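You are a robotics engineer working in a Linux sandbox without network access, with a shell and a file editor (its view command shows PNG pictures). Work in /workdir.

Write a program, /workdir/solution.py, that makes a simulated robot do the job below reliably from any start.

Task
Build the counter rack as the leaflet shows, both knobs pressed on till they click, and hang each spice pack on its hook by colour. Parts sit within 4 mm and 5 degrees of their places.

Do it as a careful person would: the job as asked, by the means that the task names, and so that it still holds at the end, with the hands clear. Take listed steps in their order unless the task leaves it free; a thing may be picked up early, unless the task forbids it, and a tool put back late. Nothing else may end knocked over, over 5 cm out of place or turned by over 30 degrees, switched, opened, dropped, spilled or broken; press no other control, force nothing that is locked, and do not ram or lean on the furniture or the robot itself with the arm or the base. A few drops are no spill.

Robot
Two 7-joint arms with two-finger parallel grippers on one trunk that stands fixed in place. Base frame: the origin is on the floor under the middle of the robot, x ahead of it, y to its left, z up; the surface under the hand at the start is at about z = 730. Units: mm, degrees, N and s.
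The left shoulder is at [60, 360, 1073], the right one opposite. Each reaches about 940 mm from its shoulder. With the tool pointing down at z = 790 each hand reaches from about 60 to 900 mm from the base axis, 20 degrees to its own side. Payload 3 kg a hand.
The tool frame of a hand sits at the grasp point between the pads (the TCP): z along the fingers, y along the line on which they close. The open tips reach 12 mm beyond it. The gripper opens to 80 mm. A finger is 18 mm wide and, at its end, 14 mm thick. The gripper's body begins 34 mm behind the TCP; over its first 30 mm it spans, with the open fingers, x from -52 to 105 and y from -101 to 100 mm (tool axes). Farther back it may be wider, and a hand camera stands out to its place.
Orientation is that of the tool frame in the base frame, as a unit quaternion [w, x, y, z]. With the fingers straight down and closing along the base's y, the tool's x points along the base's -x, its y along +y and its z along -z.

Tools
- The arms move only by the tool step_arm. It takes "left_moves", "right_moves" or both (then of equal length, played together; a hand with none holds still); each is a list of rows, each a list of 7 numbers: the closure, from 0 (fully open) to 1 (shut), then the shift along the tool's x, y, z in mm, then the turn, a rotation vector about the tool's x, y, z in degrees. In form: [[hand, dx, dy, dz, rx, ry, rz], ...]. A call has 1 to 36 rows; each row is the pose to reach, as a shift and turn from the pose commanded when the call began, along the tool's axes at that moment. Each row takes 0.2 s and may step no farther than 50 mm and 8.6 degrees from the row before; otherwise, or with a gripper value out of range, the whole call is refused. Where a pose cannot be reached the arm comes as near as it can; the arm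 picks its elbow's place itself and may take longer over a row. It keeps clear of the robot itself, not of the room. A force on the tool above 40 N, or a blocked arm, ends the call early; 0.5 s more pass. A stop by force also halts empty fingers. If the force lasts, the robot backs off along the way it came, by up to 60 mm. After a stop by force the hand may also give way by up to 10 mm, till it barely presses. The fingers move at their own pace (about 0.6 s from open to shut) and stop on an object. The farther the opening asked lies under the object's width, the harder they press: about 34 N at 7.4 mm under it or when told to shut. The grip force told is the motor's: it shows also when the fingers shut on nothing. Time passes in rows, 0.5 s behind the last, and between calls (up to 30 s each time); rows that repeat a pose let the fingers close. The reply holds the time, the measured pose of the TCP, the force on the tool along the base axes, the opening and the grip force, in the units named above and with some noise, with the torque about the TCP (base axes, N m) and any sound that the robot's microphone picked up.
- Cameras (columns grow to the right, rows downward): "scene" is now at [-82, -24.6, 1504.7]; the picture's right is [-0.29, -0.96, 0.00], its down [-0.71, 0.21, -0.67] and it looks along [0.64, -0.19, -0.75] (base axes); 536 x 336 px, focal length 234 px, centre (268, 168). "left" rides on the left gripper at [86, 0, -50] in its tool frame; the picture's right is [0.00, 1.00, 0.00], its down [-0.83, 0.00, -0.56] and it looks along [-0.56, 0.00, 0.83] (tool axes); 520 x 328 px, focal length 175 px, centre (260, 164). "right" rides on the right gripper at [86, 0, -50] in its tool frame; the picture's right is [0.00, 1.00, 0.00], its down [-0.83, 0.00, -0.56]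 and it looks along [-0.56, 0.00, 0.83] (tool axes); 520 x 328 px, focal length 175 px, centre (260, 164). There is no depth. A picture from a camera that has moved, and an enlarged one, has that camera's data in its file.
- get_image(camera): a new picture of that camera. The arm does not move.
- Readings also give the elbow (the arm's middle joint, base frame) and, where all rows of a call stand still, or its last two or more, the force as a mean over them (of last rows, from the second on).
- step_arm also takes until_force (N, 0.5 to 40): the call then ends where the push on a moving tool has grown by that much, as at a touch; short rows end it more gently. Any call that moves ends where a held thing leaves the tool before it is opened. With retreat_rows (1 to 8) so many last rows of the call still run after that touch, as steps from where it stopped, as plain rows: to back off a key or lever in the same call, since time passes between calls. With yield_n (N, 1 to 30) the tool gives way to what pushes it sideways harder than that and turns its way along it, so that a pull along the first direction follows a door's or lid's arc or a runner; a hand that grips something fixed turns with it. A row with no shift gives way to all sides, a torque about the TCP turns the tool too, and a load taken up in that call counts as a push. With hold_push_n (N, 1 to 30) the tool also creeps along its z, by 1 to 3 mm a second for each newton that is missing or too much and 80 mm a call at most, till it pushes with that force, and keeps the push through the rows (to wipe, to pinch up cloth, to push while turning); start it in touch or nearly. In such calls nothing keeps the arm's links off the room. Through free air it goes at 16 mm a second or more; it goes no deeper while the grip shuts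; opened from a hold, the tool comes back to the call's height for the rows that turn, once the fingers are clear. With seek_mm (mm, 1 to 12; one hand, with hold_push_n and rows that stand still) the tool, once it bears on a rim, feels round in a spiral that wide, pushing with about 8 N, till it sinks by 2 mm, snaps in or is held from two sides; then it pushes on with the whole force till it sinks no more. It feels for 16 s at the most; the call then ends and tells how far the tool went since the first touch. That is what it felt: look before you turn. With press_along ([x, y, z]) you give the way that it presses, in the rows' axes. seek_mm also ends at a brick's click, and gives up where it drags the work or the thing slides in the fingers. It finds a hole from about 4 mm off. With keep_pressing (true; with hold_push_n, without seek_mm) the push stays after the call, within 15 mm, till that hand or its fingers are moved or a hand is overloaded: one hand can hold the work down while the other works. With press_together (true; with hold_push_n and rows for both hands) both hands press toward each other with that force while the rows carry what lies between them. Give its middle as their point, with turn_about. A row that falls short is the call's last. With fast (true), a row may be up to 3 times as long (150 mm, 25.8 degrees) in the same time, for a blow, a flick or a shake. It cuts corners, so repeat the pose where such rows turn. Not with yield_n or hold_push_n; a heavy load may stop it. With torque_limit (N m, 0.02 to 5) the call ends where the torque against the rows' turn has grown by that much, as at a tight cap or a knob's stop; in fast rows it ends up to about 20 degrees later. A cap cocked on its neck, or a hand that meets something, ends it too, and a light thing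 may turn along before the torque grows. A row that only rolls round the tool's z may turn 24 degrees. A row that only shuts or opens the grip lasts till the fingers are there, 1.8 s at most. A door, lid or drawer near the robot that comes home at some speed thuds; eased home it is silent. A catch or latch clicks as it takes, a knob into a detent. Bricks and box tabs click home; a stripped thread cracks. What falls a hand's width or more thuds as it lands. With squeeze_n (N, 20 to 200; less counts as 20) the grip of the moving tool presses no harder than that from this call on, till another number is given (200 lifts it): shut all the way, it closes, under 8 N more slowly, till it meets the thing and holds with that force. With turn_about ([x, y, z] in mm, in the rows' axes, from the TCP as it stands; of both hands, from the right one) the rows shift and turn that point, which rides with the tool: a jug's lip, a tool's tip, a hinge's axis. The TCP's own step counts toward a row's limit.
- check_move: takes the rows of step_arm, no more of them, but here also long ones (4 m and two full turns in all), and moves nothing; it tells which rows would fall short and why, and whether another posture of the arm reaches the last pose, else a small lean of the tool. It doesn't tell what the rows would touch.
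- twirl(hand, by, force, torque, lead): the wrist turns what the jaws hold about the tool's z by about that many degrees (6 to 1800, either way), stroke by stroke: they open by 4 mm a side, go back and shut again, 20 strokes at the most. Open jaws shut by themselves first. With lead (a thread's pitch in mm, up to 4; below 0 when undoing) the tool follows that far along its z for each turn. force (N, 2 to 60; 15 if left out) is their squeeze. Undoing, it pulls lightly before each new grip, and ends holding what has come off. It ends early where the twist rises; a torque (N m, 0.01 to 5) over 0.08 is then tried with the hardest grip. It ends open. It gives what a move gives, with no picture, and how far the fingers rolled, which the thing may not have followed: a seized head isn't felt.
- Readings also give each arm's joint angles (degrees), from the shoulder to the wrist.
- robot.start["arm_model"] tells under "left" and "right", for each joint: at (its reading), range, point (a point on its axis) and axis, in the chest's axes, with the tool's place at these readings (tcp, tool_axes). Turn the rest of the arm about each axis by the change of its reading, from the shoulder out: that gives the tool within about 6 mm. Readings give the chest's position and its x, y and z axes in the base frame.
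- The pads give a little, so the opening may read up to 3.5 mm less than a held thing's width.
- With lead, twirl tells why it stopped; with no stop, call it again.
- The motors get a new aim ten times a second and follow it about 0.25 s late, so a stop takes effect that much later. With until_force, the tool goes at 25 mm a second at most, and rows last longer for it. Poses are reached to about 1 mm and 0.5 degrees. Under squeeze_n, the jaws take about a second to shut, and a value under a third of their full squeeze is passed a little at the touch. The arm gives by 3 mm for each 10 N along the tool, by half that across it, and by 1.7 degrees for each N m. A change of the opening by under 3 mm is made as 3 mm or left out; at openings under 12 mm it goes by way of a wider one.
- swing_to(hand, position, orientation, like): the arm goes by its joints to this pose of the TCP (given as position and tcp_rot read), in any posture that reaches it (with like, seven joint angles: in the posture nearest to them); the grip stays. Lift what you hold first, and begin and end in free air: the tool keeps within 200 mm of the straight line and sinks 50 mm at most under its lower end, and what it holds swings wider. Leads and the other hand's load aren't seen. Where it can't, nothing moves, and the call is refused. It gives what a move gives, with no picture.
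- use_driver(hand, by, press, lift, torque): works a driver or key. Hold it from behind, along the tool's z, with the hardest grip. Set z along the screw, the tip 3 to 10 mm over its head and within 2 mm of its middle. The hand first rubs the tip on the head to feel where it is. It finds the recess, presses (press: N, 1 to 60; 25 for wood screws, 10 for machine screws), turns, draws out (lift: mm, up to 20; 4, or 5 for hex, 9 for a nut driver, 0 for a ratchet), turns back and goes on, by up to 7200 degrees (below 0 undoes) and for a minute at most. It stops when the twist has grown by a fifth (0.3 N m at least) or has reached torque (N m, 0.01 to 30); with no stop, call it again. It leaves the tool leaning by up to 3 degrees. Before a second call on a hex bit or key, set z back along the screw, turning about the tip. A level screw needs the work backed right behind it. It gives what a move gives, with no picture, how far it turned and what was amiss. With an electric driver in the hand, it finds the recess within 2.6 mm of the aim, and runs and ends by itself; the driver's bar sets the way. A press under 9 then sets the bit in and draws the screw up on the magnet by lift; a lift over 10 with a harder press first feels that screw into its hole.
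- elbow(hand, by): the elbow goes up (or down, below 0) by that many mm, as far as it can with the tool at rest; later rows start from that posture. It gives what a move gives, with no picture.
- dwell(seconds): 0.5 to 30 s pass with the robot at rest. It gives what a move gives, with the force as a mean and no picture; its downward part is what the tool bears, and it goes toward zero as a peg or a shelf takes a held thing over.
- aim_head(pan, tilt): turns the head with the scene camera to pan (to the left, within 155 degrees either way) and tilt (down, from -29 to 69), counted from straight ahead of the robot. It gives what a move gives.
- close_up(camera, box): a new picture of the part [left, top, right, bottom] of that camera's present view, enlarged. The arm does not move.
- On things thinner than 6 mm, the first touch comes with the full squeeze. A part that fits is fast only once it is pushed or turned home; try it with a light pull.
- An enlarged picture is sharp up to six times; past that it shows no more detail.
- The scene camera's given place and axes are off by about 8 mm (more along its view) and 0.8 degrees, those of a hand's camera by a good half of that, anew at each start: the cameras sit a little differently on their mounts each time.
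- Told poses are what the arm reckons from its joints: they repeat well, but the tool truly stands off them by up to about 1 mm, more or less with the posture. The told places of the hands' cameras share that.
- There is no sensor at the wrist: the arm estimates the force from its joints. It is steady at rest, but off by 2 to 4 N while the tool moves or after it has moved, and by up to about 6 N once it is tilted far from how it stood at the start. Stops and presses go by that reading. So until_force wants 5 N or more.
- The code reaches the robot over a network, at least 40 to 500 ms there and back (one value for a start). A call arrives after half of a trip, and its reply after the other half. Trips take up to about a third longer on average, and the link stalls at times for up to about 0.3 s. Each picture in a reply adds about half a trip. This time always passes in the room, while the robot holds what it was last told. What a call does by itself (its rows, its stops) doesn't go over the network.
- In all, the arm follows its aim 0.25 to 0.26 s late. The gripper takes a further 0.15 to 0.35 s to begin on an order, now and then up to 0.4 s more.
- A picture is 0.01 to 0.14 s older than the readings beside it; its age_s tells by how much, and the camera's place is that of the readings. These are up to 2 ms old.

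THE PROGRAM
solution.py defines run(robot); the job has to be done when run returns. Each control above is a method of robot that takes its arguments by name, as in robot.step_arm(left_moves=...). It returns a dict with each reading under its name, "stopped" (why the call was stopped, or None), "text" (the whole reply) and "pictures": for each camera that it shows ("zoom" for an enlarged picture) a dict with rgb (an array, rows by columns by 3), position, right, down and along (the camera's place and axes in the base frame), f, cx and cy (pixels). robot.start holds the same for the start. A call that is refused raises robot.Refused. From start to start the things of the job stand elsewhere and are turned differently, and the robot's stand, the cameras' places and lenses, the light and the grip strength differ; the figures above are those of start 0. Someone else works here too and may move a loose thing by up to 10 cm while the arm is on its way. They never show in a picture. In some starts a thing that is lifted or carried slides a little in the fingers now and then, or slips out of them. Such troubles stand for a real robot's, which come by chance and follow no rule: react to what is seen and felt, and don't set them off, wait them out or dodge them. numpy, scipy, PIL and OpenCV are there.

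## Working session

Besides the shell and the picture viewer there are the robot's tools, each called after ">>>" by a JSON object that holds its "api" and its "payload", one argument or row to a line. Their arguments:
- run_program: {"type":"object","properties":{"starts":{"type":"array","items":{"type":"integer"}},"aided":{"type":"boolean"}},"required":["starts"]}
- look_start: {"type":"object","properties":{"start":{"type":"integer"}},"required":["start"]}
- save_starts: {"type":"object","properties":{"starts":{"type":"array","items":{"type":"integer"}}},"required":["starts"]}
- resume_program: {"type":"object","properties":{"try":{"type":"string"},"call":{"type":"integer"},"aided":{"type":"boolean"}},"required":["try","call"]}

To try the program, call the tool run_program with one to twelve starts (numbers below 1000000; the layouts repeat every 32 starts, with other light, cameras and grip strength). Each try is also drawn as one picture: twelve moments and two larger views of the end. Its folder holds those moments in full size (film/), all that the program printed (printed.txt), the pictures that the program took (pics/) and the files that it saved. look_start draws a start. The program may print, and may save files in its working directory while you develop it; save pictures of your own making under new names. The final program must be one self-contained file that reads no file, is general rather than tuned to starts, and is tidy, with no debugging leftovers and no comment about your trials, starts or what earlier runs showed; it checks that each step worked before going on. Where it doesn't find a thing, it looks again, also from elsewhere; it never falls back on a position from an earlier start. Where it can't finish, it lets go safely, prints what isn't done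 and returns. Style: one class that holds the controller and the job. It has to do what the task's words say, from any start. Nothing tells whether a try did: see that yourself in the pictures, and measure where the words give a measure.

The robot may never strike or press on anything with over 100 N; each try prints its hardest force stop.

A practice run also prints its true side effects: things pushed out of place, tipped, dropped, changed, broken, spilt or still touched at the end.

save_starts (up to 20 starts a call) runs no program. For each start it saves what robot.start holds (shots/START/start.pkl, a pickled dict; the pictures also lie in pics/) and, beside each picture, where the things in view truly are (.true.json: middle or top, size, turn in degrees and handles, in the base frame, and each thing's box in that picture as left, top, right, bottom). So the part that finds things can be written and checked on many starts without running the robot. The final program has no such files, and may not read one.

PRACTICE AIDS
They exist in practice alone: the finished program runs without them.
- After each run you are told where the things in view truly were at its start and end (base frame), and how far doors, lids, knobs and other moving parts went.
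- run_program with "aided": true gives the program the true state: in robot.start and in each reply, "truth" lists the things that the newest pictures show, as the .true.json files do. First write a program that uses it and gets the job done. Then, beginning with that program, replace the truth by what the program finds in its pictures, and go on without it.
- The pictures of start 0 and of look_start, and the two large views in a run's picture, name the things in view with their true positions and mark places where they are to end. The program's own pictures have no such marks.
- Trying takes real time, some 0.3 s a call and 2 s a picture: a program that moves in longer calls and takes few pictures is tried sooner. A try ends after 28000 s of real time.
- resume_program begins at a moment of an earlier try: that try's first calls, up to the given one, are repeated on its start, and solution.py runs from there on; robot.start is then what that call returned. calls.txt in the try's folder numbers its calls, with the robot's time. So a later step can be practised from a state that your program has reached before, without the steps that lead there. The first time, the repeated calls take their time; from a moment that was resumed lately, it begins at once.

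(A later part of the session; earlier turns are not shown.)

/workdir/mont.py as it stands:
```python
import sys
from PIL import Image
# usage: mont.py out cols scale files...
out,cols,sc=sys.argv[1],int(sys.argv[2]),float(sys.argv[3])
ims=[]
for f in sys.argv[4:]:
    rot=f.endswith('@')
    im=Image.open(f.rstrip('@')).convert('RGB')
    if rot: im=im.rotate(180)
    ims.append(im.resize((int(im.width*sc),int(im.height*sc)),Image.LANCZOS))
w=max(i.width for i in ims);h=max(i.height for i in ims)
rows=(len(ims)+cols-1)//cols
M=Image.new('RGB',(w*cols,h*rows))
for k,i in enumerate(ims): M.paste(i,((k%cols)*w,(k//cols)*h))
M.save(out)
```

```bash
cd /workdir && grep -A14 "===== hook 4" runs/034_start200/log.txt | head -50 | cut -c1-200; echo; grep -E "=====|plan|search hook|TROUBLE" runs/034_start206/log.txt | sed -n '/===== hook/,$p' | head -70 | cut -c1-200
```

```text
2018 c307 ===== hook 4
2036 c312   search hook 0.68 [-10.4 263.  7.4][ 33.9  0.1 -91.2]
2036 c312 locate d049 hook
2038 c312 plan seat inf 1.4s
2041 c312 plan lay 307 2.9s right w 4 [-32.6 256.7  13.3] y34 l[-1. -1.] 22 39 -> [-142.7  196.7   13.9] y135 l[-0. -0.] 14 212
2059 c315   measure d050 0.85 [] 2 free [0.4 0.8 0.  1.3 0.5 0.3] base 
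2068 c318   grip 3.1 [0.7, 0.2, 0.3] [ 10.  39.  18. 117. -25.  27.  12.]
2095 c323 ===== hook 4
2104 c325     swing [ -18.  -11.   31.  136.   -2.   52. -102.] -> [ 13. -10.   1. 137. -10.  51. -97.]
2132 c331   search hook 0.61 [-152.5 216.4  6.5][135.8  0. -90.3]
2132 c331 locate d051 hook
2134 c331 plan seat inf 1.0s
2138 c331 plan lay 248 3.5s right w 14 [-157.6  211.2   22.1] y46 l[ 0. -0.] 32 8 -> [-158.4  212.1   23.5] y45 l[-0. -0.] 24 200
2161 c334   measure d052 0.72 [] 2 free [ 0.4  1.5  0.1  0.4 -0.1  0.3] base 
2169 c337   grip 12.9 [1.3, 1.0, -0.5] [ 15.  25.  12. 144. -24.  12.   4.]
2182 c341 ===== hook 4
2199 c346   search hook 0.74 [-152.5 216.4  7.4][135.4  1.1 -91.9]
2199 c346 locate d053 hook
2200 c346 plan seat inf 0.6s
2203 c346 plan lay 248 3.2s right w 14 [-158.1  211.1   22.8] y45 l[ 1. -2.] 32 8 -> [-158.4  212.1   23.5] y45 l[-0. -0.] 24 200
2219 c349   measure d054 0.64 [] 2 free [-0.8 -0.8 -0.1 -0.5  1.7 -0.5] base 
2229 c353   grip 12.9 [1.1, -0.8, -0.4] [ 27.  24.   4. 145.  -7.  12.  -7.]
2245 c357 ===== hook 4
2271 c363   search hook 0.61 [-152.1 217.5  7.2][135.9  0. -89.7]
2271 c363 locate d055 hook
2272 c363 plan seat inf 0.9s
2278 c363 plan lay 248 3.1s right w 14 [-157.1  212.4   22.8] y46 l[-0.  0.] 32 8 -> [-158.4  212.1   23.5] y45 l[-0. -0.] 24 200
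2299 c367   measure d056 0.87 [] 2 free [ 0.8  1.4 -0.   0.9 -0.9 -0. ] base 
2307 c371   grip 12.9 [0.4, 1.7, -0.2] [ 52.  25. -15. 143.  28.  12. -34.]
2317 c375 ===== hook 4
2323 c377     swing [ 51. -31. -33. 150. -25.  65. -37.] -> [ 17. -26.  -0. 151.  -8.  60. -51.]
2340 c381   search hook 0.67 [-154.5 215.1  6.4][135.3  2.7 -90.1]
2340 c381 locate d057 hook
2344 c381 plan seat inf 1.7s
2368 c381 plan lay 248 7.0s right w 14 [-160.1  210.5   22. ] y45 l[-2. -2.] 32 9 -> [-158.4  212.1   23.5] y45 l[-0. -0.] 24 200
2390 c384   measure d058 0.74 [] 2 free [ 0.3  0.3 -0.2  2.   1.5 -0.1] base 
2398 c388   grip 12.9 [0.4, 0.1, -0.2] [ 35.  24.  -2. 145.   3.  11. -15.]
2410 c392 ===== hook 4
2442 c399   search hook 0.66 [-153.5 216.4  7.5][134.8  1.4 -91. ]
2442 c399 locate d059 hook
2444 c399 plan seat inf 0.7s
2450 c399 plan lay 248 4.1s right w 14 [-159.1  211.4   23. ] y45 l[-0. -2.] 32 8 -> [-158.4  212.1   23.5] y45 l[-0. -0.] 24 200
2466 c402   measure d060 0.66 [] 2 free [-0.4  0.  -0.2  0.8  1.   0.5] base 
2472 c405   grip 12.9 [1.2, 0.2, 0.7] [ 40.  24.  -5. 145.  12.  11. -22.]
2483 c409 ===== hook 4
2502 c414   search hook 0.69 [-151.4 217.6  6.8][135.8  1.3 -90.2]
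2502 c414 locate d061 hook
2503 c414 plan seat inf 0.7s
2508 c414 plan lay 248 3.7s right w 14 [-156.7  212.6   22.4] y46 l[-1. -1.] 32 8 -> [-158.4  212.1   23.5] y45 l[-0. -0.] 24 200
2522 c416   measure d062 0.95 [] 1 free [ 0.4 -0.1 -0.1  1.1  0.5  0.3] base 

1814 c274 ===== hook 2
1831 c279   search hook 0.63 [-40.5 200.3 14.1][-148.  -3.4  -3.4]
1835 c279 plan seat inf 3.0s
1838 c279 plan lay 75 3.1s right w 16 [-42.4 198.2  27.8] y31 l[ 17. -21.] 34 70 -> [-131.7  214.2   28. ] y-135 l[-6.  6.] 26 5
1896 c290 ===== hook 2
1930 c296   search hook 0.67 [-34.3 309.  13.8][ 70.7 -22.2  0.2]
1942 c296 plan seat 109 5.4s right w 16 [-38.5 296.7  27.4] y-109 l[21. -7.] 34 55 -> [ 16.3  32.4 197.7] y-180 l[ 0. -0.] 26 23
2069 c326 ===== hook 3
2094 c333   search hook 0.71 [-132.1 215.3  14. ][ 45.7 -21.9 -0.2]
2097 c333 plan seat 92 2.4s right w 16 [-139.4  207.8   28.3] y-134 l[ 5. -5.] 34 12 -> [ 18.9 -31.6 197.4] y-180 l[ 0. 15.] 26 49
2126 c340 TROUBLE RuntimeError('the part slipped out of the fingers')
2132 c343 ===== review
2178 c352 ===== hook 3
2202 c357   search hook 0.78 [-136.  210.6  14.9][ 45.8 -21.1 -1.1]
2222 c362   search hook 0.76 [-137.2 342.8  13.7][ 36.9 -22.  -0.6]
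2225 c362 plan seat 72 1.4s right w 16 [-144.3  337.7   25.9] y-143 l[ 13. -18.] 34 18 -> [ 19.8 -31.6 194.7] y-180 l[ 0. -0.] 26 44
2253 c371 TROUBLE RuntimeError('the part slipped out of the fingers')
2257 c374 ===== review
2309 c384 ===== hook 3
2332 c390   search hook 0.74 [-84.8 189.5  8.3][ 32.9  0.9 -84.9]
2350 c395   search hook 0.75 [-72.8 395.6 14. ][ 3.7 -22.4  0.3]
2354 c395 plan seat 73 2.8s right w 16 [-85.8 394.7  27.5] y-176 l[  2. -22.] 34 18 -> [ 16.3 -31.6 197.7] y-180 l[ 0. -0.] 26 24
2432 c424 ===== hook 1
2463 c431   search hook 0.63 [-84.3 189.  8. ][ 32.6  1.4 -90.3]
2466 c431 plan seat inf 1.1s
2480 c431 plan lay 240 4.2s right w 14 [-92.2 201.9  21.5] y123 l[-26. -15.] 32 36 -> [-132.3  338.1   62.7] y-170 l[14. 53.] 24 164
2527 c444 ===== hook 1
2539 c449   search hook 0.74 [-136.  210.6  13.4][ 46.1 -22.2 -0.9]
2542 c449 plan seat 96 2.7s right w 16 [-143.5  203.2   27.6] y-134 l[ 5. -6.] 34 12 -> [ 18.9  96.4 197.4] y-180 l[ 0. 15.] 26 53
2610 c473 ===== hook 4
2629 c479   search hook 0.68 [-160.5 322.4  7.7][113.1  0.4 -88.1]
2632 c479 plan seat inf 1.6s
2644 c479 plan lay 249 8.9s right w 14 [-166.7  319.9   23.5] y23 l[-1.  2.] 32 10 -> [-158.4  212.2   23.5] y45 l[-0. -0.] 24 200
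2685 c489 ===== hook 4
2709 c497   search hook 0.58 [-153.  217.9  8.4][135.2  2.1 -90.5]
2710 c497 plan seat inf 1.2s
2717 c497 plan lay 266 6.9s right w 14 [-161.3  210.2   23.3] y46 l[ 10. -12.] 32 17 -> [-151.4  224.    24.8] y-0 l[-0. -0.] 24 208
2756 c507 ===== hook 4
2771 c512   search hook 0.67 [-145.9 224.3  7.5][ 90.1  1.3 -90.9]
2772 c512 plan seat inf 0.9s
2775 c512 plan lay 258 3.1s right w 14 [-153.4  224.6   23. ] y0 l[-1. -1.] 32 10 -> [-151.7  224.    23.5] y-0 l[-0. -0.] 24 207
2803 c522 ===== hook 4
2822 c529   search hook 0.65 [-144.2 223.9  8.2][ 90.6  0.3 -91.1]
2824 c529 plan seat inf 0.8s
2830 c529 plan lay 254 3.5s right w 14 [-151.8  224.    23.6] y-179 l[-0. -1.] 32 10 -> [-158.4  212.2   23.5] y-135 l[-0. -0.] 24 204
2857 c539 ===== hook 4
2872 c544   search hook 0.61 [-153.6 216.2  8.1][135.3  0.7 -90.9]
2872 c544 plan seat inf 0.5s
2874 c544 plan lay 255 1.8s right w 14 [-159.   211.    23.6] y-135 l[ 0. -1.] 32 12 -> [-158.4  212.2   23.5] y-135 l[-0. -0.] 24 204
2904 c555 ===== hook 4
2924 c562   search hook 0.58 [-154.1 216.9  7.8][134.9  0.1 -90.3]
2925 c562 plan seat inf 1.4s
2929 c562 plan lay 248 4.1s right w 14 [-159.3  211.8   23.4] y45 l[ 0. -0.] 32 8 -> [-158.4  212.2   23.5] y45 l[-0. -0.] 24 200
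2964 c574 ===== hook 4
2980 c579   search hook 0.60 [-153.1 217.8  7.7][134.7  0.4 -89.5]
2981 c579 plan seat inf 1.1s
2983 c579 plan lay 267 1.6s right w 14 [-155.3  215.7   22.8] y45 l[-11.  11.] 32 14 -> [-147.3  224.    23. ] y-0 l[ 0. 16.] 24 213
3020 c590 ===== hook 4
3042 c597   search hook 0.67 [-145.8 224.8  8. ][ 90.1  0.1 -90.8]
3043 c597 plan seat inf 1.3s
3048 c597 plan lay 250 5.1s right w 14 [-153.2  224.8   23.5] y0 l[-0. -1.] 32 10 -> [-158.4  212.2   23.5] y45 l[-0. -0.] 24 200
3087 c607 ===== hook 4
3104 c613   search hook 0.61 [-153.7 217.3  7.6][135.3  1. -89.7]
3104 c613 plan seat inf 0.5s
3106 c613 plan lay 248 1.7s right w 14 [-158.9  212.4   23.2] y45 l[-1. -1.] 32 8 -> [-158.4  212.2   23.5] y45 l[-0. -0.] 24 200
3142 c625 ===== hook 4
3161 c632   search hook 0.61 [-152.8 217.2  7.6][134.4  1.3 -89.3]
3163 c632 plan seat inf 1.3s
3170 c632 plan lay 255 7.3s right w 14 [-158.   212.6   23.3] y-136 l[-1. -0.] 32 12 -> [-158.4  212.2   23.5] y-135 l[-0. -0.] 24 204
3205 c641 ===== hook 4
```

```bash
cd /workdir && grep -E "=====|plan|search hook|TROUBLE" runs/034_start209/log.txt | sed -n '/===== hook/,$p' | head -40 | cut -c1-200; echo; sed -n '/===== right knob/,$p' runs/034_start203/log.txt | head -40 | cut -c1-200; echo;  sed -n '/===== sign/,$p' runs/034_start201/log.txt | cut -c1-200
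```

```text
1679 c247 ===== hook 2
1700 c252   search hook 0.72 [ 7.8 224.5 15.9][-0.1 -0.5 -3.9]
1706 c252 plan seat 170 3.7s right w 16 [ -2.  225.7  32.9] y-180 l[ -4. -15.] 34 89 -> [ 13.5  31.9 197.2] y-180 l[  0. -15.] 26 50
1803 c276 ===== hook 3
1822 c281   search hook 0.70 [-19.2 240.8  8.2][-157.7  -0.  -89.4]
1823 c281 plan seat inf 1.0s
1824 c281 plan lay 383 1.0s right w 14 [-20.7 244.4  19.2] y112 l[-42. -17.] 32 104 -> [-150.7  179.8   19.3] y45 l[-31.  31.] 24 238
1860 c290 ===== hook 3
1879 c295   search hook 0.76 [-93.7 413.5 13.1][ 28.5 -22.4 -0.4]
1890 c295 plan seat 72 3.4s right w 16 [-101.5  409.4   25.2] y-152 l[ 10. -20.] 34 20 -> [ 19.7 -32.1 194.5] y-180 l[ 0. -0.] 26 42
1979 c323 ===== hook 1
2006 c328   search hook 0.68 [-35.1 381.7 13.2][-133.6 -21.8  0. ]
2016 c328 plan seat 69 3.4s right w 16 [-29.1 387.9  25.4] y46 l[-16.  15.] 34 15 -> [ 19.5  95.9 194.5] y-180 l[ 0. -0.] 26 44
2113 c354 ===== hook 4
2138 c361   search hook 0.68 [-153.5 176.5  7.5][134.1  0.3 -91. ]
2139 c361 plan seat inf 0.7s
2142 c361 plan lay 247 2.9s right w 14 [-158.9  171.3   22.9] y44 l[ 1. -1.] 32 8 -> [-158.4  212.2   23.6] y45 l[-0. -0.] 24 200
2178 c373 ===== hook 4
2197 c378   search hook 0.67 [-152.5 218.7  7.2][134.6  1.1 -90.5]
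2199 c378 plan seat inf 1.6s
2206 c378 plan lay 248 6.5s right w 14 [-158.   213.8   22.7] y45 l[-0. -1.] 32 8 -> [-158.4  212.2   23.6] y45 l[-0. -0.] 24 200
2237 c388 ===== hook 4
2263 c394   search hook 0.67 [-152.  217.5  7.2][134.9  0.8 -89.9]
2267 c394 plan seat inf 1.5s
2300 c394 plan lay 253 8.3s right w 14 [-160.1  209.7   22.3] y45 l[ 10. -11.] 32 12 -> [-158.3  211.9   24.9] y45 l[-0. -0.] 24 201
2335 c403 ===== hook 4
2365 c408   search hook 0.70 [-157.  213.7  7.6][135.6  0.3 -89.8]
2366 c408 plan seat inf 0.8s
2371 c408 plan lay 252 3.6s right w 14 [-164.9  205.7   22.7] y46 l[ 10. -10.] 32 11 -> [-158.3  211.9   24.9] y45 l[-0. -0.] 24 201
2409 c419 ===== hook 4
2429 c426   search hook 0.64 [-154.6 216.2  7.5][136.1 -0.1 -89.6]
2432 c426 plan seat inf 1.2s
2436 c426 plan lay 247 3.3s right w 14 [-159.5  211.1   23.2] y46 l[-0.  0.] 32 8 -> [-158.4  212.2   23.6] y45 l[-0. -0.] 24 200
2474 c440 ===== hook 4
2494 c446   search hook 0.65 [-153.9 217.2  8. ][134.9  0.3 -89.8]
2496 c446 plan seat inf 0.6s
2499 c446 plan lay 257 2.3s right w 14 [-161.9  209.4   23.1] y45 l[ 10. -11.] 32 11 -> [-151.3  224.    24.9] y-0 l[-0. -0.] 24 206
2529 c456 ===== hook 4
2554 c463   search hook 0.64 [-145.1 223.9  8. ][ 90.8  0.2 -90.8]
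2556 c463 plan seat inf 1.0s

1307 c183 ===== right knob
1325 c188     swing [  39.  -11.  -52.  135.  -17.   46. -142.] -> [ -12.   -7.   -2.  136.   -6.   44. -150.]
1333 c189   search knob 0.91 [-108.1 -160.2  -0.3][-35.6  0.1 -0. ]
1333 c189 locate d027 knob
1368 c189 plan seat 87 12.8s right w 20 [-109.8 -158.9   16.9] y-37 l[ -9. -12.] 38 51 -> [  29.1 -141.8  198.2] y128 l[12.  9.] 30 32
1401 c192   measure d028 0.97 [] 1 free [-0.4  0.5 -0.2  0.4  0.3 -0.3] base 
1408 c195   grip 19.0 [0.3, 1.2, 0.7] [ 29.  26. -30. 161. -13. -17.  53.]
1426 c196   lose knob [ -62.6 -173.1 195.4][13.8 12.7 -6.6]
1426 c196     step_arm  stopped in row 20 (right hand): the held thing left the tool; the comm : thud [0.2, 1.6, -1.3] [ -61.4 -170.7  212.5] y15 l[-6. -4.]
1426 c196     travel failed [-110.4 -157.2   16.9] y-37 l[ -9. -12.] [ 29.  26. -30. 161. -13. -17.  53.] -> [  28.8 -141.7  232.2] y128 l[12.  9.] at [ -61.4 -170.7  212.5] y15 l[-6. -4.] [ 133.   15
1426 c196 TROUBLE RuntimeError('the part slipped out of the fingers')
1438 c199     swing [ 132.   29. -136.  146.   19.   52.  -34.] -> [ -3. -21.  -1. 147.  -7.  50. -15.]
1438 c199 ===== review
1479 c208   measure d029 0.89 [] 4 free [-0.5  0.4  0.8 -0.  -0.5  1.4] base [-0.4  0.5  0.2 -0.  -0.3 -0. ]
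1479 c208   offset left knob 0.19 [ 0.4  1.2 -0.8  0.5 -2.  -0.4]
1479 c208 ===== right knob
1496 c213     swing [ 17. -28. -38. 148. -29.  60. -65.] -> [-20. -22.  -2. 150. -11.  54. -80.]
1501 c214   search knob 0.88 [ -87.9 -198.7  -1.4][-60.  -4.6 -1.1]
1502 c214 survey d030 [ -60.8 -171.5   20. ] missing []
1517 c218     swing [-40. -22.  46. 142.  29.  54.  91.] -> [  6. -15.   2. 143.  10.  49. 105.]
1534 c222   search knob 0.82 [ -88.8 -198.9  -1.4][-57.6 -0.1 -0.2]
1534 c222 locate d031 knob
1569 c222 plan seat inf 17.8s
1594 c222 plan lay inf 10.9s
1604 c222 plan makeshift inf 7.0s
1604 c222 TROUBLE RuntimeError('the hand cannot get at the part')
1637 c224     swing [  -9.   30.    6.   80.   -4.   77. -187.] -> [  -4.   29.   -1.   80.   -0.   77. -188.]
1637 c224 ===== right knob
1661 c230   search knob 0.84 [ -88.8 -198.4  -1.1][-66.3 -0.6 -0.5]
1661 c230 locate d032 knob
1683 c230 plan seat inf 14.4s
1707 c230 plan lay inf 13.2s
1737 c230 plan makeshift inf 11.6s
1737 c230 TROUBLE RuntimeError('the hand cannot get at the part')
1769 c232     swing [-14. -21.  21. 145.  19.  55.  91.] -> [  7. -20.   1. 145.  10.  53.  98.]
1769 c232 ===== right knob
1793 c239   search knob 0.80 [ -88.7 -198.  -0.6][-82.5 -0.1  0. ]
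1794 c239 locate d033 knob
1821 c239 plan seat inf 13.0s
1837 c239 plan lay inf 8.9s

2395 c432 ===== sign
2415 c437   search sign 0.68 [ 108.2 -158.5  -0.5][ 0.3 -0.9 0. ]
2415 c437 locate d073 sign
2416 c437 plan seat 81 1.1s right w 2 [ 107.5 -243.6   54. ] y90 l[ 0. -0.] 20 39 -> [ 37.6 -86.1 234.1] y90 l[ 0. -0.] 12 7
2430 c440   measure d074 0.85 [] 2 free [-0.1  0.3 -0.   0.2 -0.1  0.2] base 
2438 c445   grip 1.7 [1.2, -0.2, 0.7] [  -8.   36.   -7.  111.    8.   34. -111.]
2445 c446   lose sign [ 87.6 -97. 187.1][0.2 0.1 0.2]
2445 c446     step_arm  stopped in row 13 (right hand): the held thing left the tool; the comm  [0.4, -1.7, 0.1] [  88.  -182.3  240.8] y90 l[0. 0.]
2445 c446     travel failed [ 107.9 -243.    53.1] y90 l[0. 0.] [  -8.   36.   -7.  111.    8.   34. -111.] -> [ 37.9 -86.1 278.1] y90 l[ 0. -0.] at [  88.  -182.3  240.8] y90 l[0. 0.] [  -2.   12.   
2445 c446 TROUBLE RuntimeError('the part slipped out of the fingers')
2449 c449     swing [  -2.    8.   -8.  113.    2.   59. -102.] -> [  -9.    8.   -1.  113.    0.   59. -101.]
2449 c449 ===== review
2478 c457   measure d075 0.94 [] 4 free [-3.8  0.3 -0.5 -1.9 -0.6  0.8] base [-2.9  0.1  0.5  0.3 -0.7  0.2]
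2478 c457   offset left knob 0.21 [-0.2 -0.6 -1.6 -0.1 -2.4  0.4]
2480 c457   measure d076 0.94 [] 4 free [-1.8  0.2 -0.7  2.2 -0.8 -1.2] base [-1.6  0.1  0.1 -0.2 -0.2  0.3]
2480 c457   offset right knob 0.16 [-0.3  0.3 -1.2 -0.4 -0.3 -0.1]
2482 c457   measure d077 0.70 [] 4 free [-5.8  0.6 -1.7 -0.2  0.2  0.3] base [-5.   0.5 -0.7 -0.  -3.  -0.3]
2482 c457   offset green pack 0.31 [-0.6  0.4 -1.6  0.7  1.4  0.1]
2484 c457   measure d078 0.73 [] 4 free [-5.5  1.  -0.3 -0.5 -0.4 -0.7] base [-4.8  0.8 -1.2 -0.4 -2.5 -0.4]
2484 c457   offset yellow pack 0.29 [ 0.8 -0.7 -0.6 -0.1 -1.3 -0.6]
2485 c457   measure d079 0.71 [] 4 free [-5.1  1.5 -1.5  0.8  0.8  1.2] base [-4.7  0.4 -1.5  0.3 -3.4  0.1]
2485 c457   offset red pack 0.35 [ 1.7  0.1 -1.5  0.4 -0.6  1.2]
2487 c457   measure d080 0.80 [] 4 free [-4.5  1.2 -2.   0.2  0.8 -0.1] base [-5.1  0.5 -1.6  0.1 -3.4  0.6]
2487 c457   offset blue pack 0.60 [ 3.1  0.4 -1.5  0.3 -0.4  0.3]
2487 c457 ===== sign
2510 c462   search sign 0.58 [106.9 -73.9 25. ][ -1.9 -14.6  2.4]
2511 c462 survey d081 [ 87.7 -97.1  20. ] missing []
2545 c469   search sign 0.59 [ 109.8 -157.  -2. ][-1.2 -4.3 0.6]
2545 c469 locate d082 sign
2551 c469 plan seat 85 1.6s right w 2 [ 107.5 -193.8   53.8] y90 l[15. -0.] 20 35 -> [ 37.6 -37.4 234. ] y90 l[15. -0.] 12 15
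2562 c472   measure d083 0.65 [] 2 free [-5.5 -0.2 -0.   1.5  0.9  0.3] base 
2569 c476   grip 1.9 [-0.7, -2.8, 2.7] [  -8.   36.   -5.  110.   29.   43. -126.]
2586 c479   measure d084 0.82 [81, 82, 41] 2 hand [-3.1  0.6 -5.9 -0.2 -3.2 -0. ] base [-4.3 -0.2  0.8 -0.  -0.2  0.1]
2603 c485   measure d085 0.81 [80, 79, 52] 2 hand [-0.9 -0.1 -0.9  0.2  0.   0. ] base [-3.8  0.4  2.5 -0.1 -0.1  0. ]
2626 c489     step_arm  stopped in row 5 (right hand): the force on the tool changed by as muc  [0.1, -1.6, 4.0] [ 33.5 -39.2 228.4] y90 l[12. -0.]
2626 c489   press True 10.0 from [ 2.8 -0.6 24.2] to [ 1.6  0.2 -0.6] [0.1, -1.6, 4.0]
2637 c493   measure d086 0.71 [] 2 free [-4.1  0.6 -1.   0.2  3.9  0.3] base [-4.5  0.9  1.1 -0.1 -0.1 -0.1]
2637 c493   offset sign 1.04 [-4.1  0.3 -0.6  0.1  3.7  0.3]
2662 c501   measure d087 0.77 [] 4 free [-3.3  1.4 -0.8 -0.1 -1.6 -0.2] base [-4.1  0.9 -0.3  0.1 -0.1  0.1]
2662 c501   offset sign 0.90 [-3.4  0.9 -0.9 -0.   2.2  0. ]
2662 c501 ===== straighten
2693 c507 ===== review
2718 c515   measure d088 0.90 [] 4 free [-2.   0.2 -0.2 -0.4 -0.7  2. ] base [-1.6 -0.1  0.3  0.3 -0.2  0.2]
2718 c515   offset left knob 0.14 [-0.  -0.2 -1.1  0.6 -1.1 -0.3]
2720 c515   measure d089 0.94 [] 4 free [ 0.4  0.  -0.4  1.2 -0.1 -1.3] base [-0.1 -0.1 -0.  -0.2 -0.   0.2]
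2720 c515   offset right knob 0.11 [-0.1 -0.3 -0.8  0.2  0.7 -0.2]
2721 c515   measure d090 0.63 [] 4 free [-4.3 -0.3 -0.6 -0.9  0.3  0.7] base [-2.5  0.3 -0.8 -0.  -0.6 -0.9]
2721 c515   offset green pack 0.41 [ 0.3  1.1 -0.3  1.4  1.4  0.6]
2722 c515   measure d091 0.70 [] 4 free [-4.4  0.7  0.8 -0.5 -0.7 -0.9] base [-2.5  0.4 -0.7 -0.1 -1.1 -0.9]
2722 c515   offset yellow pack 0.36 [-0.3 -0.5  0.  -0.2 -1.6 -0.8]
2723 c515   measure d092 0.70 [] 4 free [-3.7  1.  -0.1 -0.2 -0.  -0.8] base [-2.8  0.1 -1.1  0.2 -2.9  0.3]
2723 c515   offset red pack 0.34 [ 1.1 -0.2 -0.5 -0.6 -1.4 -0.8]
2725 c515   measure d093 0.80 [] 4 free [-3.4  1.5 -0.5  0.2  0.4 -0.5] base [-2.9  0.4 -1.1 -0.3 -2.5  0.8]
2725 c515   offset blue pack 0.42 [ 2.   0.8 -0.5  0.4 -0.8 -0.1]
2726 c515   measure d094 0.70 [] 4 free [-0.9 -0.3  0.1  0.1 -0.4  0.1] base [-2.   0.5  0.2  0.  -0.1  0.2]
2726 c515   offset sign 0.64 [-2.3  0.1 -1.1  0.   1.8  0.1]
```

```bash
cd /workdir && cp -r src src_034 && cat src/c_edges.py src/d_search.py
```

```text
# ---------------------------------------------------------------- fitting models to edges

def among(item, items):
    return any(item is other for other in items)


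def body(model, place):
    return Bag(shape=model, pose=place)


def screen(pieces, place):
    """A body that only hides things."""
    return body(Bag(solids=[solid('white', points) for points in pieces]), place)


def middle_of(thing):
    return apply(thing.pose, thing.shape.middle)


def camera_in(picture):
    u, _, v = np.linalg.svd(np.c_[picture['right'], picture['down'], picture['along']])
    return pose(picture['position'], u @ v)


def hulls_of(bodies):
    """The convex pieces of these bodies as planes in the base frame."""
    return [Bag(planes=s.planes @ inverse(b.pose), middle=apply(b.pose, s.middle), radius=s.radius)
            for b in bodies for s in b.shape.solids]


def view_of(picture, place, cover, doubt=(0.5, 0.05)):
    """A picture with its camera's pose, the doubt about that, and the robot's bodies that may hide things in it."""
    image = cv2.GaussianBlur(np.float32(picture['rgb']), (0, 0), 0.9)
    return Bag(image=image, pose=place, f=picture['f'], centre=np.array([picture['cx'], picture['cy']]) - 0.5,
               size=np.array(image.shape[1::-1]), cover=cover, doubt=doubt, edges=None)


def project(view, points):
    """Pixels and depths of points given in the base frame."""
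    seen = (points - view.pose[:3, 3]) @ view.pose[:3, :3]
    return seen[..., :2] / np.maximum(seen[..., 2:], 1) * view.f + view.centre, seen[..., 2]


def rays(view, pixels):
    return np.c_[(pixels - view.centre) / view.f, np.ones(len(pixels))] @ view.pose[:3, :3].T


def hidden(points, eye, hulls):
    """Which of the points have one of the hulls between them and the eye."""
    covered = np.zeros(len(points), bool)
    if not hulls:
        return covered
    middles = np.array([h.middle for h in hulls]) - eye
    along = unit(points - eye) @ middles.T
    near = length(middles) ** 2 - along ** 2 < np.array([h.radius for h in hulls]) ** 2
    for k in np.flatnonzero(near.any(0)):
        normals, levels = hulls[k].planes[:, :3], hulls[k].planes[:, 3] + 0.15
        outside = points[near[:, k]] @ normals.T + levels
        slope = normals @ eye + levels - outside
        crossing = -outside / np.where(np.abs(slope) < 1e-9, 1e-9, slope)
        enters = np.where(slope <= -1e-9, crossing, 0).max(1, initial=0)
        covered[near[:, k]] |= enters < np.where(slope > -1e-9, crossing, 1).min(1, initial=1)
    return covered


def outline(thing, view, hulls=(), spacing=5):
    """Points along the edges of a body that the view should show, with their pixels and normals."""
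    model, eye = thing.shape, view.pose[:3, 3]
    local_eye = apply(inverse(thing.pose), eye)
    facing = model.faces @ np.r_[local_eye, 1] / length(local_eye - model.edges[:, :1])
    rim = (facing[:, 0] > 0) != (facing[:, 1] > 0)
    shown = rim | model.sharp & (facing.min(1) > 0.15)
    ends, rim = apply(thing.pose, model.edges[shown]), rim[shown]
    lengths = length(ends[:, 1] - ends[:, 0])
    run = np.r_[0, lengths.cumsum()]
    step = max(spacing * length(local_eye - model.middle) / view.f, run[-1] / 400)
    marks = np.arange(step / 2, run[-1], min(step, run[-1] / 40))
    k = np.searchsorted(run, marks) - 1
    ways = (ends[k, 1] - ends[k, 0]) / lengths[k, None]
    points = ends[k, 0] + ways * (marks - run[k])[:, None]
    pixels, depths = project(view, points)
    normals = unit(project(view, points + 0.1 * ways)[0] - pixels)[:, ::-1] * [-1, 1]
    good = (depths > 15) & (pixels > 4).all(1) & (pixels < view.size - 5).all(1)
    good[good] = ~hidden(points[good], eye, [*hulls, *hulls_of([thing, *view.cover])])
    return Bag(points=apply(inverse(thing.pose), points[good]), pixels=pixels[good], normals=normals[good],
               trust=np.where(rim[k][good], 1, 0.4), share=good.mean())


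def snap(view, pixels, normals, reach):
    """How far along its normal each pixel lies from the likeliest edge, and how clear that edge is."""
    steps = np.arange(-reach - 2, reach + 3)
    line = pixels[:, None] + steps[:, None] * normals[:, None]
    aside = 1.5 * normals[:, None, ::-1] * [-1, 1]
    left, middle, right = (cv2.remap(view.image, np.float32(line + k * aside), None, cv2.INTER_LINEAR,
                                     borderMode=cv2.BORDER_REPLICATE) for k in (-1, 0, 1))
    profile = (left + middle + right) / 3
    rise = length(profile[:, 2:] - profile[:, :-2])
    before, at, after = rise[:, :-2], rise[:, 1:-1], rise[:, 2:]
    peak = (at >= before) & (at > after) & (at > length(right - left)[:, 2:-2])
    clear = peak * (at / np.sqrt(profile.mean(2)[:, 2:-2] + 10) - 0.45).clip(0)
    best = np.arange(len(pixels)), (clear ** 0.4 * np.exp(-(steps[2:-2] / reach) ** 2)).argmax(1)
    fine = 0.5 * (before - after)[best] / np.minimum((before - 2 * at + after)[best], -1e-6)
    return steps[2:-2][best[1]] + fine.clip(-1, 1), clear[best].clip(0, 1.2) / 1.2


def freedom(items, doubt, frame=None):
    """Lets bodies or views move together: by `doubt` (mm, degrees), in the given frame or each in its own."""
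    return Bag(items=items, doubt=np.repeat(doubt, 6 // len(doubt)), frame=frame, moved=np.eye(4))


def loose(thing, doubt):
    return freedom([thing], doubt, thing.pose @ pose(thing.shape.middle))


def fit(views, things, freedoms, others=(), reaches=(8, 5, 4, 3, 2)):
    """Moves what the freedoms allow till the things' outlines lie on edges; gives the first thing's support."""
    told = [view.pose for view in views]
    freedoms = freedoms + [freedom([view], view.doubt) for view in views]
    stiffness = np.concatenate([free.doubt for free in freedoms]) ** -2.0
    total = np.zeros(len(stiffness))
    for count, reach in enumerate(reaches):
        if count % 2 == 0:
            hulls = hulls_of([*others, *things] if len(things) > 1 else others)
            lines = [(view, thing, outline(thing, view, hulls)) for view, thing in product(views, things)]
        rows = [equations(*line, freedoms, reach) for line in lines if len(line[2].points)]
        if not rows:
            break
        J, offsets, weights = (np.concatenate(column) for column in zip(*rows))
        step = np.zeros(len(total))
        for scale in (1, 0.5, 0.3):
            weighted = J.T * weights / (1 + ((offsets - J @ step) / (0.4 + scale * reach)) ** 2) ** 2
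            step = np.linalg.solve(weighted @ J + np.diag(stiffness), weighted @ offsets - stiffness * total)
        total += step
        for free, six in zip(freedoms, step.reshape(-1, 6)):
            free.moved = free.moved @ nudge(six)
            for item in free.items:
                frame = item.pose if free.frame is None else free.frame
                item.pose = frame @ nudge(six) @ np.linalg.solve(frame, item.pose)
    share = support(things[0], views, [*others, *things[1:]])
    for view, place in zip(views, told):
        view.pose = place
    return share


def equations(view, thing, line, freedoms, reach):
    """How each outline point moves across its edge with each freedom, how far it has to go, and its weight."""
    points = apply(thing.pose, line.points)
    pixels, depths = project(view, points)
    offsets, clear = snap(view, pixels, line.normals, reach)
    scale = view.f / depths.clip(15)
    pull = np.c_[line.normals, -((pixels - view.centre) * line.normals).sum(1) / view.f]
    pull = pull @ view.pose[:3, :3].T * scale[:, None]
    J = np.zeros((len(points), len(freedoms), 6))
    for (k, free), (item, sign) in product(enumerate(freedoms), ((thing, 1), (view, -1))):
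        if among(item, free.items):
            frame = item.pose if free.frame is None else free.frame
            lever = np.radians(np.cross(points - frame[:3, 3], pull))
            J[:, k] += sign * np.c_[pull @ frame[:3, :3], lever @ frame[:3, :3]]
    return J.reshape(len(points), -1), offsets, clear * line.trust / (1 + (0.25 * scale) ** 2)


def direction(dx, dy):
    return np.round(np.arctan2(dy, dx) * 12 / np.pi).astype(int) % 12


def distances(masks):
    """For each mask, how many pixels away it is, with a border that stands for all outside the picture."""
    maps = [cv2.distanceTransform(np.uint8(~mask), cv2.DIST_L2, 3) for mask in masks]
    return np.pad(np.minimum(maps, 255).round().astype(np.uint8), ((0, 0), (1, 1), (1, 1)), constant_values=255)


def edge_maps(view):
    """The distance to the nearest edge, for each of twelve directions."""
    if view.edges is None:
        gain = 25 / np.sqrt(view.image.mean(2, keepdims=True) + 10)
        dx, dy = (cv2.Sobel(view.image, cv2.CV_32F, *order) * gain for order in ((1, 0), (0, 1)))
        edge = cv2.Canny(np.int16(dx), np.int16(dy), 45, 85, L2gradient=True) > 0
        twice = np.arctan2(2 * (dx * dy).sum(2), (dx ** 2 - dy ** 2).sum(2))
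        way = direction(np.cos(twice / 2), np.sin(twice / 2))
        view.edges = distances([edge & ((way - k + 1) % 12 < 3) for k in range(12)])
    return view.edges


def support(thing, views, others=()):
    """The share of a body's outline that lies on edges in the views."""
    hulls, found, expected = hulls_of(others), 0, 0.03 * len(views)
    for view in views:
        line = outline(thing, view, hulls, spacing=3)
        if len(line.points):
            column, row = line.pixels.round().astype(int).T + 1
            allowed = 1 + 0.3 * view.f / project(view, apply(thing.pose, line.points))[1]
            hits = edge_maps(view)[direction(*line.normals.T), row, column] <= allowed
            found += line.share * np.average(hits, weights=line.trust)
            expected += line.share
    return found / expected


# ---------------------------------------------------------------- searching by colour

FAINT, LIKELY, CLEAR, SURE = 0.3, 0.4, 0.5, 0.72
USUAL_TINT = 0.12, -0.26


def hues(view):
    """Redness and blueness of each pixel, whatever its brightness."""
    red, green, blue = np.log(view.image + 6).transpose(2, 0, 1)
    return red - green, blue - green


def board_tint(view, rack):
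    """The hues of the bare board, which stand for the camera's colour cast."""
    pixels = project(view, apply(rack, box(range(-220, 130, 8), range(-440, 440, 8), [0])))[0].astype(int)
    column, row = pixels[((pixels >= 0) & (pixels < view.size)).all(1)].T
    redness, blueness = (hue[row, column] for hue in hues(view))
    return np.median(redness[redness < 0.35]), np.median(blueness[redness < 0.35])


def paints_in(view, tint):
    """For each paint of the kit, the pixels that may show it."""
    red, blue = (hue - cast for hue, cast in zip(hues(view), tint))
    plain = (np.abs(red + 0.01) < 0.08) & (np.abs(blue) < 0.11)
    weight, value = np.float32(plain) + 1e-3, view.image.max(2) + 6
    light = value * cv2.blur(weight, (81, 81)) / cv2.blur(value * weight, (81, 81))
    grey = (np.abs(red + 0.125) < 0.08) & (np.abs(blue - 0.22) < 0.115)
    return dict(red=(red + 0.5 * blue > 0.3) & (red > 0.28),
                green=(red < -0.17) & (blue < 0.06),
                yellow=(blue < -0.4) & (red < 0.14),
                blue=(red < -0.23) & (blue > 0.3),
                wood=(np.abs(red - 0.15) < 0.11) & (np.abs(blue + 0.27) < 0.15),
                white=grey & (light > 0.72),
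                black=grey & (light < 0.72) | (light < 0.5),
                cream=plain | grey,
                film=(~plain | (light < 0.65)) & (red > -0.2))


def red_patches(view, height):
    """The middles of the large red patches that would lie within reach at this height, the largest first."""
    _, _, sizes, pixels = cv2.connectedComponentsWithStats(cv2.erode(np.uint8(view.paints['red']), np.ones((5, 5))))
    eye, ways = view.pose[:3, 3], rays(view, pixels)
    spots = eye + ways * ((height - eye[2]) / np.minimum(ways[:, 2], -0.01))[:, None]
    return [spots[k] for k in np.argsort(-sizes[:, 4]) if k and sizes[k, 4] > 40 and length(spots[k, :2]) < 1100][:5]


def shadow(view, solids, place):
    """The pixels that these convex pieces cover."""
    mask = np.zeros(view.image.shape[:2], np.uint8)
    for piece in solids:
        pixels, depths = project(view, apply(place, piece.corners))
        if depths.min() > 5:
            cv2.fillConvexPoly(mask, cv2.convexHull(np.int32(pixels.clip(-9999, 9999).round())), 1)
    return cv2.dilate(mask, np.ones((5, 5))) > 0


def colour_probe(model, view, known):
    """What `misfit` needs to match a model's marks with the paint that the known bodies don't account for."""
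    paints, layers = np.unique(model.paints, return_inverse=True)
    blind = np.zeros(view.image.shape[:2], bool)
    for thing in view.cover:
        blind |= shadow(view, thing.shape.solids, thing.pose)
    masks = [view.paints[paint] & ~blind for paint in paints]
    for thing in known:
        blind |= shadow(view, thing.shape.solids, thing.pose)
        for paint, mask in zip(paints, masks):
            alike = [piece for piece in thing.shape.solids if paint == piece.paint or 'film' in (paint, piece.paint)]
            mask &= ~shadow(view, alike, thing.pose)
    return Bag(view=view, points=model.marks, layers=layers, masks=masks, maps=distances(masks),
               ceiling=np.pad(np.where(blind, 0.5, 1), 1, constant_values=0.5))


def crowding(model, probes, zone):
    """Gives the function that tells, for many poses, how much of the picture round them has the model's main paint."""
    def density(probe):
        span = int(5 * model.radius * probe.view.f / length(zone.middle - probe.view.pose[:3, 3])) + 1
        return np.pad(cv2.blur(np.float32(probe.masks[probe.layers[0]]), (span, span)), 1)

    def crowded(places):
        middles, shares = (places @ np.r_[model.middle, 1])[:, :3], []
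        for probe, share in zip(probes, densities):
            column, row = padded_pixels(probe.view, middles)
            shares.append(share[row, column])
        return np.mean(shares, axis=0)

    densities = [density(probe) for probe in probes]
    return crowded


def padded_pixels(view, points):
    """Columns and rows of points in a map with a border."""
    return (project(view, points)[0] + 1.5).clip(0, view.size + 1).astype(int).T


def edge_probe(thing, frame, view, hulls):
    """What `misfit` needs to match a body's present outline, fixed in the frame, with edges that run its way."""
    line = outline(thing, view, hulls, spacing=9)
    return Bag(view=view, points=apply(inverse(frame) @ thing.pose, line.points), layers=direction(*line.normals.T),
               maps=edge_maps(view), ceiling=np.pad(np.ones(view.image.shape[:2]), 1, constant_values=0.5))


def misfit(places, probes, reach):
    """For each of many poses, how far the probes' points lie from what they seek: 0 on it, 1 out of reach."""
    costs = []
    for probe in probes:
        view = probe.view
        seen = np.float32(inverse(view.pose) @ places)[:, :3].reshape(-1, 4)
        seen = (seen[:, :3] @ np.float32(probe.points.T) + seen[:, 3:]).reshape(len(places), 3, -1)
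        scale = seen[:, 2].clip(10) / view.f
        column, row = ((seen[:, k] / scale + view.centre[k] + 1.5).clip(0, view.size[k] + 1).astype(int)
                       for k in (0, 1))
        costs.append(np.minimum(probe.maps[probe.layers, row, column] * scale / reach, probe.ceiling[row, column]))
    return np.hstack(costs).mean(1)


def nudges(sixes):
    T = np.tile(np.eye(4), (len(sixes), 1, 1))
    T[:, :3, :3], T[:, :3, 3] = Rotation.from_rotvec(sixes[:, 3:], degrees=True).as_matrix(), sixes[:, :3]
    return T


def climb(places, cost, pivot, steps, trials, dice):
    """Improves each pose by random steps about a pivot given in its own frame; gives the poses and their costs."""
    for _ in range(4):
        sixes = dice.normal(size=(trials, 6)) * steps * (dice.random((trials, 6)) < 0.6)
        sixes[0] = 0
        tried = places[:, None] @ (pivot @ nudges(sixes) @ inverse(pivot))
        costs = cost(tried.reshape(-1, 4, 4)).reshape(len(places), trials)
        places = tried[np.arange(len(places)), costs.argmin(1)]
    return places, costs.min(1)


def distinct(kind, places, costs, count):
    """The best of the poses, leaving out those that are much like a better one."""
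    keys = np.c_[(places @ np.r_[kind.shape.middle, 1])[:, :3] / (6 + kind.shape.radius / 5),
                 places[:, :3, 2] * 2.5, places[:, :3, 0] * 2.5 * (kind.symmetry == 360)]
    left, chosen = np.argsort(costs), []
    while len(left) and len(chosen) < count:
        chosen.append(left[0])
        left = left[length(keys[left] - keys[left[0]]) > 1]
    return places[chosen]


def guesses(kind, probe, zone, dice, count=5000):
    """Random poses on the board, the foot or the table that put some mark of the part on a pixel of its main paint."""
    model, eye = kind.shape, probe.view.pose[:3, 3]
    mask = probe.masks[probe.layers[0]]
    row, column = np.nonzero(mask)
    ways = unit(rays(probe.view, np.c_[column, row]))
    odds = length(np.cross(ways, zone.middle - eye)) < zone.radius + model.radius
    if odds.sum() < 8:
        return np.zeros((0, 4, 4))
    odds = odds / (cv2.blur(np.float32(mask), (41, 41))[row, column] + 0.1)
    ways = dice.choice(ways, count, p=odds / odds.sum())
    yaws = nudges(dice.uniform(-180, 180, (count, 6)) * [0, 0, 0, 0, 0, 1])
    leans = nudges(dice.normal(size=(count, 6)) * [0, 0, 0, 1, 1, 0] * dice.choice([0, 0, 10, 40], (count, 1)))
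    places = yaws @ dice.choice(kind.lies, count) @ leans
    marks = places[:, :3, :3] @ model.marks.T
    mark = marks[np.arange(count), :, dice.integers(30, size=count)]
    ground = zone.floor + dice.choice([0, 16, -10], count, p=[0.7, 0.15, 0.15]) + dice.exponential(4, count)
    height = ground + mark[:, 2] - marks[:, 2].min(1)
    places[:, :3, 3] = eye + ways * ((height - eye[2]) / np.minimum(ways[:, 2], -0.01))[:, None] - mark
    return places


def strides(model, least):
    """The shifts and turns that move a model's points by about 1 mm, taking no lever as shorter than `least`."""
    spread = model.cloud.var(0)
    return np.r_[1, 1, 1, 57 / np.maximum(np.sqrt(spread.sum() - spread), least)]


def winnow(kind, places, cost, dice, free=1):
    """Narrows many rough poses down to a few good and unlike ones, changing them along the free axes."""
    model = kind.shape
    far = 6 + model.radius / 5
    costs = cost(places, far)
    for reach, count in ((far, 100), (far / 2, 50), (3, 25), (1.5, 15)):
        steps = reach / 2 * strides(model, 2 * reach) * free
        places, costs = climb(distinct(kind, places, costs, count), lambda tried: cost(tried, reach),
                              pose(model.marks[:30].mean(0)), steps, 2000 // count, dice)
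    return distinct(kind, places, costs, 5)


def spill(thing, probe):
    """How much of a body's main paint goes on beyond its outline, as it does round a false find."""
    pieces = [piece for piece in thing.shape.solids if piece.paint == thing.shape.paints[0]]
    halo = cv2.dilate(np.uint8(shadow(probe.view, pieces, thing.pose)), np.ones((11, 11))) > 0
    halo &= ~shadow(probe.view, thing.shape.solids, thing.pose)
    return probe.masks[probe.layers[0]][halo].sum() / (halo.sum() + 1)


def doubts(thing, probes, known):
    """What speaks against a find: wrong colours, more of its paint round it, too little seen, a place already taken."""
    marks, hulls = apply(thing.pose, thing.shape.marks), hulls_of(known)
    wrong, seen = [np.full(8, 0.5)], 0
    for probe in probes:
        view = probe.view
        column, row = padded_pixels(view, marks)
        off = (probe.maps[probe.layers, row, column] - 1.0) * project(view, marks)[1] / view.f - 0.5
        telling = not thing.shape.printed or abs(unit(apply(inverse(thing.pose), view.pose[:3, 3]))[0]) > 0.45
        wrong.append((off / 3).clip(0, 1)[(probe.ceiling[row, column] == 1) & telling | (np.abs(off) < 2)])
        seen += outline(thing, view, hulls).share
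    taken = np.any([(marks[:30] @ hull.planes[:, :3].T + hull.planes[:, 3]).max(1) < -0.5 for hull in hulls], axis=0)
    return (np.concatenate(wrong).mean() + 0.6 * np.mean([spill(thing, probe) for probe in probes])
            + 0.6 * max(0, 0.9 - seen) + 1.5 * max(0, taken.mean() - 0.12))


def search(kind, views, known, zone, dice, hints=()):
    """The body of this kind that best explains what the views show in the zone, with its `score`."""
    model = kind.shape
    probes = [colour_probe(model, view, known) for view in views]
    crowded = crowding(model, probes, zone)

    def astray(places):
        lowest = (places[:, 2, :3] @ model.marks.T).min(1) + places[:, 2, 3] - zone.floor
        middles = (places @ np.r_[model.middle, 1])[:, :3]
        x, y, _ = apply(inverse(zone.board), middles).T
        on_leaflet = (x > 150) & (np.abs(y) < 285)
        away = on_leaflet | (length((middles - zone.middle)[:, :2]) > zone.radius)
        return away + (-lowest).clip(0) ** 2 / 2500 + (lowest - 18).clip(0, 40) / 500

    def cost(places, reach):
        return misfit(places, probes, reach) + astray(places) + 0.8 * crowded(places)

    def rated(place, roam):
        thing = body(model, place)
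        if roam:
            align([thing], place @ pose(model.middle), 1.5 * strides(model, 6), views, known, dice)
        thing.score = fit(views, [thing], [loose(thing, (3, 6))], known, reaches=(6, 4, 3, 2))
        thing.score -= astray(thing.pose[None])[0] + doubts(thing, probes, known)
        return thing

    def best_of(places, roam=False, fading=0.15):
        found.extend(rated(place, roam) for place in places
                     if misfit(place[None], probes, 5)[0] + astray(place[None])[0] < 0.47 + fading * model.printed)
        return max(found, key=lambda thing: thing.score)

    found = [Bag(score=-1)]
    best = best_of(hints, fading=0.35)
    if best.score < SURE:
        places = np.concatenate([guesses(kind, probe, zone, dice) for probe in probes])
        best = best_of(winnow(kind, places, cost, dice) if len(places) else [])
    if 0.1 < best.score < CLEAR:
        core = model.solids[0].corners.mean(0)
        best = best_of([pose(apply(best.pose, core)) @ spin(z=yaw) @ lie @ pose(-core)
                        for lie in kind.lies for yaw in np.arange(dice.uniform(0, 30), 360, 30)])
    if best.score > 0:
        best = best_of([best.pose @ twin for twin in kind.twins])
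        best = best_of([best.pose] * 2, roam=True)
    return best


def align(things, frame, doubt, views, others, dice, coarse=1):
    """Moves bodies together, within about three times `doubt` in the frame, to where most edges match them."""
    hulls = hulls_of([*others, *things])
    probes = [edge_probe(thing, frame, view, hulls) for thing, view in product(things, views)]
    probes = [probe for probe in probes if len(probe.points)]
    if not probes:
        return
    doubt = np.repeat(doubt, 6 // len(doubt))

    def cost(places):
        moves = inverse(frame) @ places
        sixes = np.c_[moves[:, :3, 3], 57 * moves[:, [2, 0, 1], [1, 2, 0]]]
        return misfit(places, probes, reach * coarse) + 0.012 * length(sixes / doubt)

    places, reach = frame @ nudges(dice.normal(size=(2000, 6)) * doubt * np.linspace(0, 2, 2000)[:, None]), 3
    costs = cost(places)
    for reach, count in ((3, 40), (2, 15), (1.2, 5)):
        best = places[np.argsort(costs)[:count]]
        places, costs = climb(best, cost, np.eye(4), doubt * reach / 12, 400 // count, dice)
    for thing in things:
        thing.pose = places[costs.argmin()] @ np.linalg.solve(frame, thing.pose)


def refit(thing, frame, doubt, bases, mouth, views, others, dice):
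    """Fits a body that may have moved by `doubt` in the frame, and the bases round the mouth of its place."""
    ghosts = [body(base.shape, base.pose) for base in bases]
    freedoms = [freedom([thing], doubt, frame)]
    if ghosts:
        freedoms.append(freedom(ghosts, (1.3, 0.15), mouth))
        align(ghosts, mouth, (1.5, 0.15), views, [*others, thing], dice)
        if ghosts[0].shape.radius < 100:
            freedoms.append(loose(ghosts[0], (0.5, 50 / ghosts[0].shape.radius)))
    align([thing], frame, doubt, views, others + ghosts, dice)
    share = fit(views, [thing, *ghosts], freedoms, others, reaches=(5, 4, 3, 2))
    return Bag(share=share, pose=thing.pose, base=ghosts[0].pose if ghosts else None)
```

```bash
cd /workdir && python mont.py /tmp/a.png 1 1 runs/034_start201/d082_locate.jpg runs/034_start201/d084_measure.jpg runs/034_start201/d087_measure.jpg runs/034_start203/d031_locate.jpg
```

```text
(no output)
```

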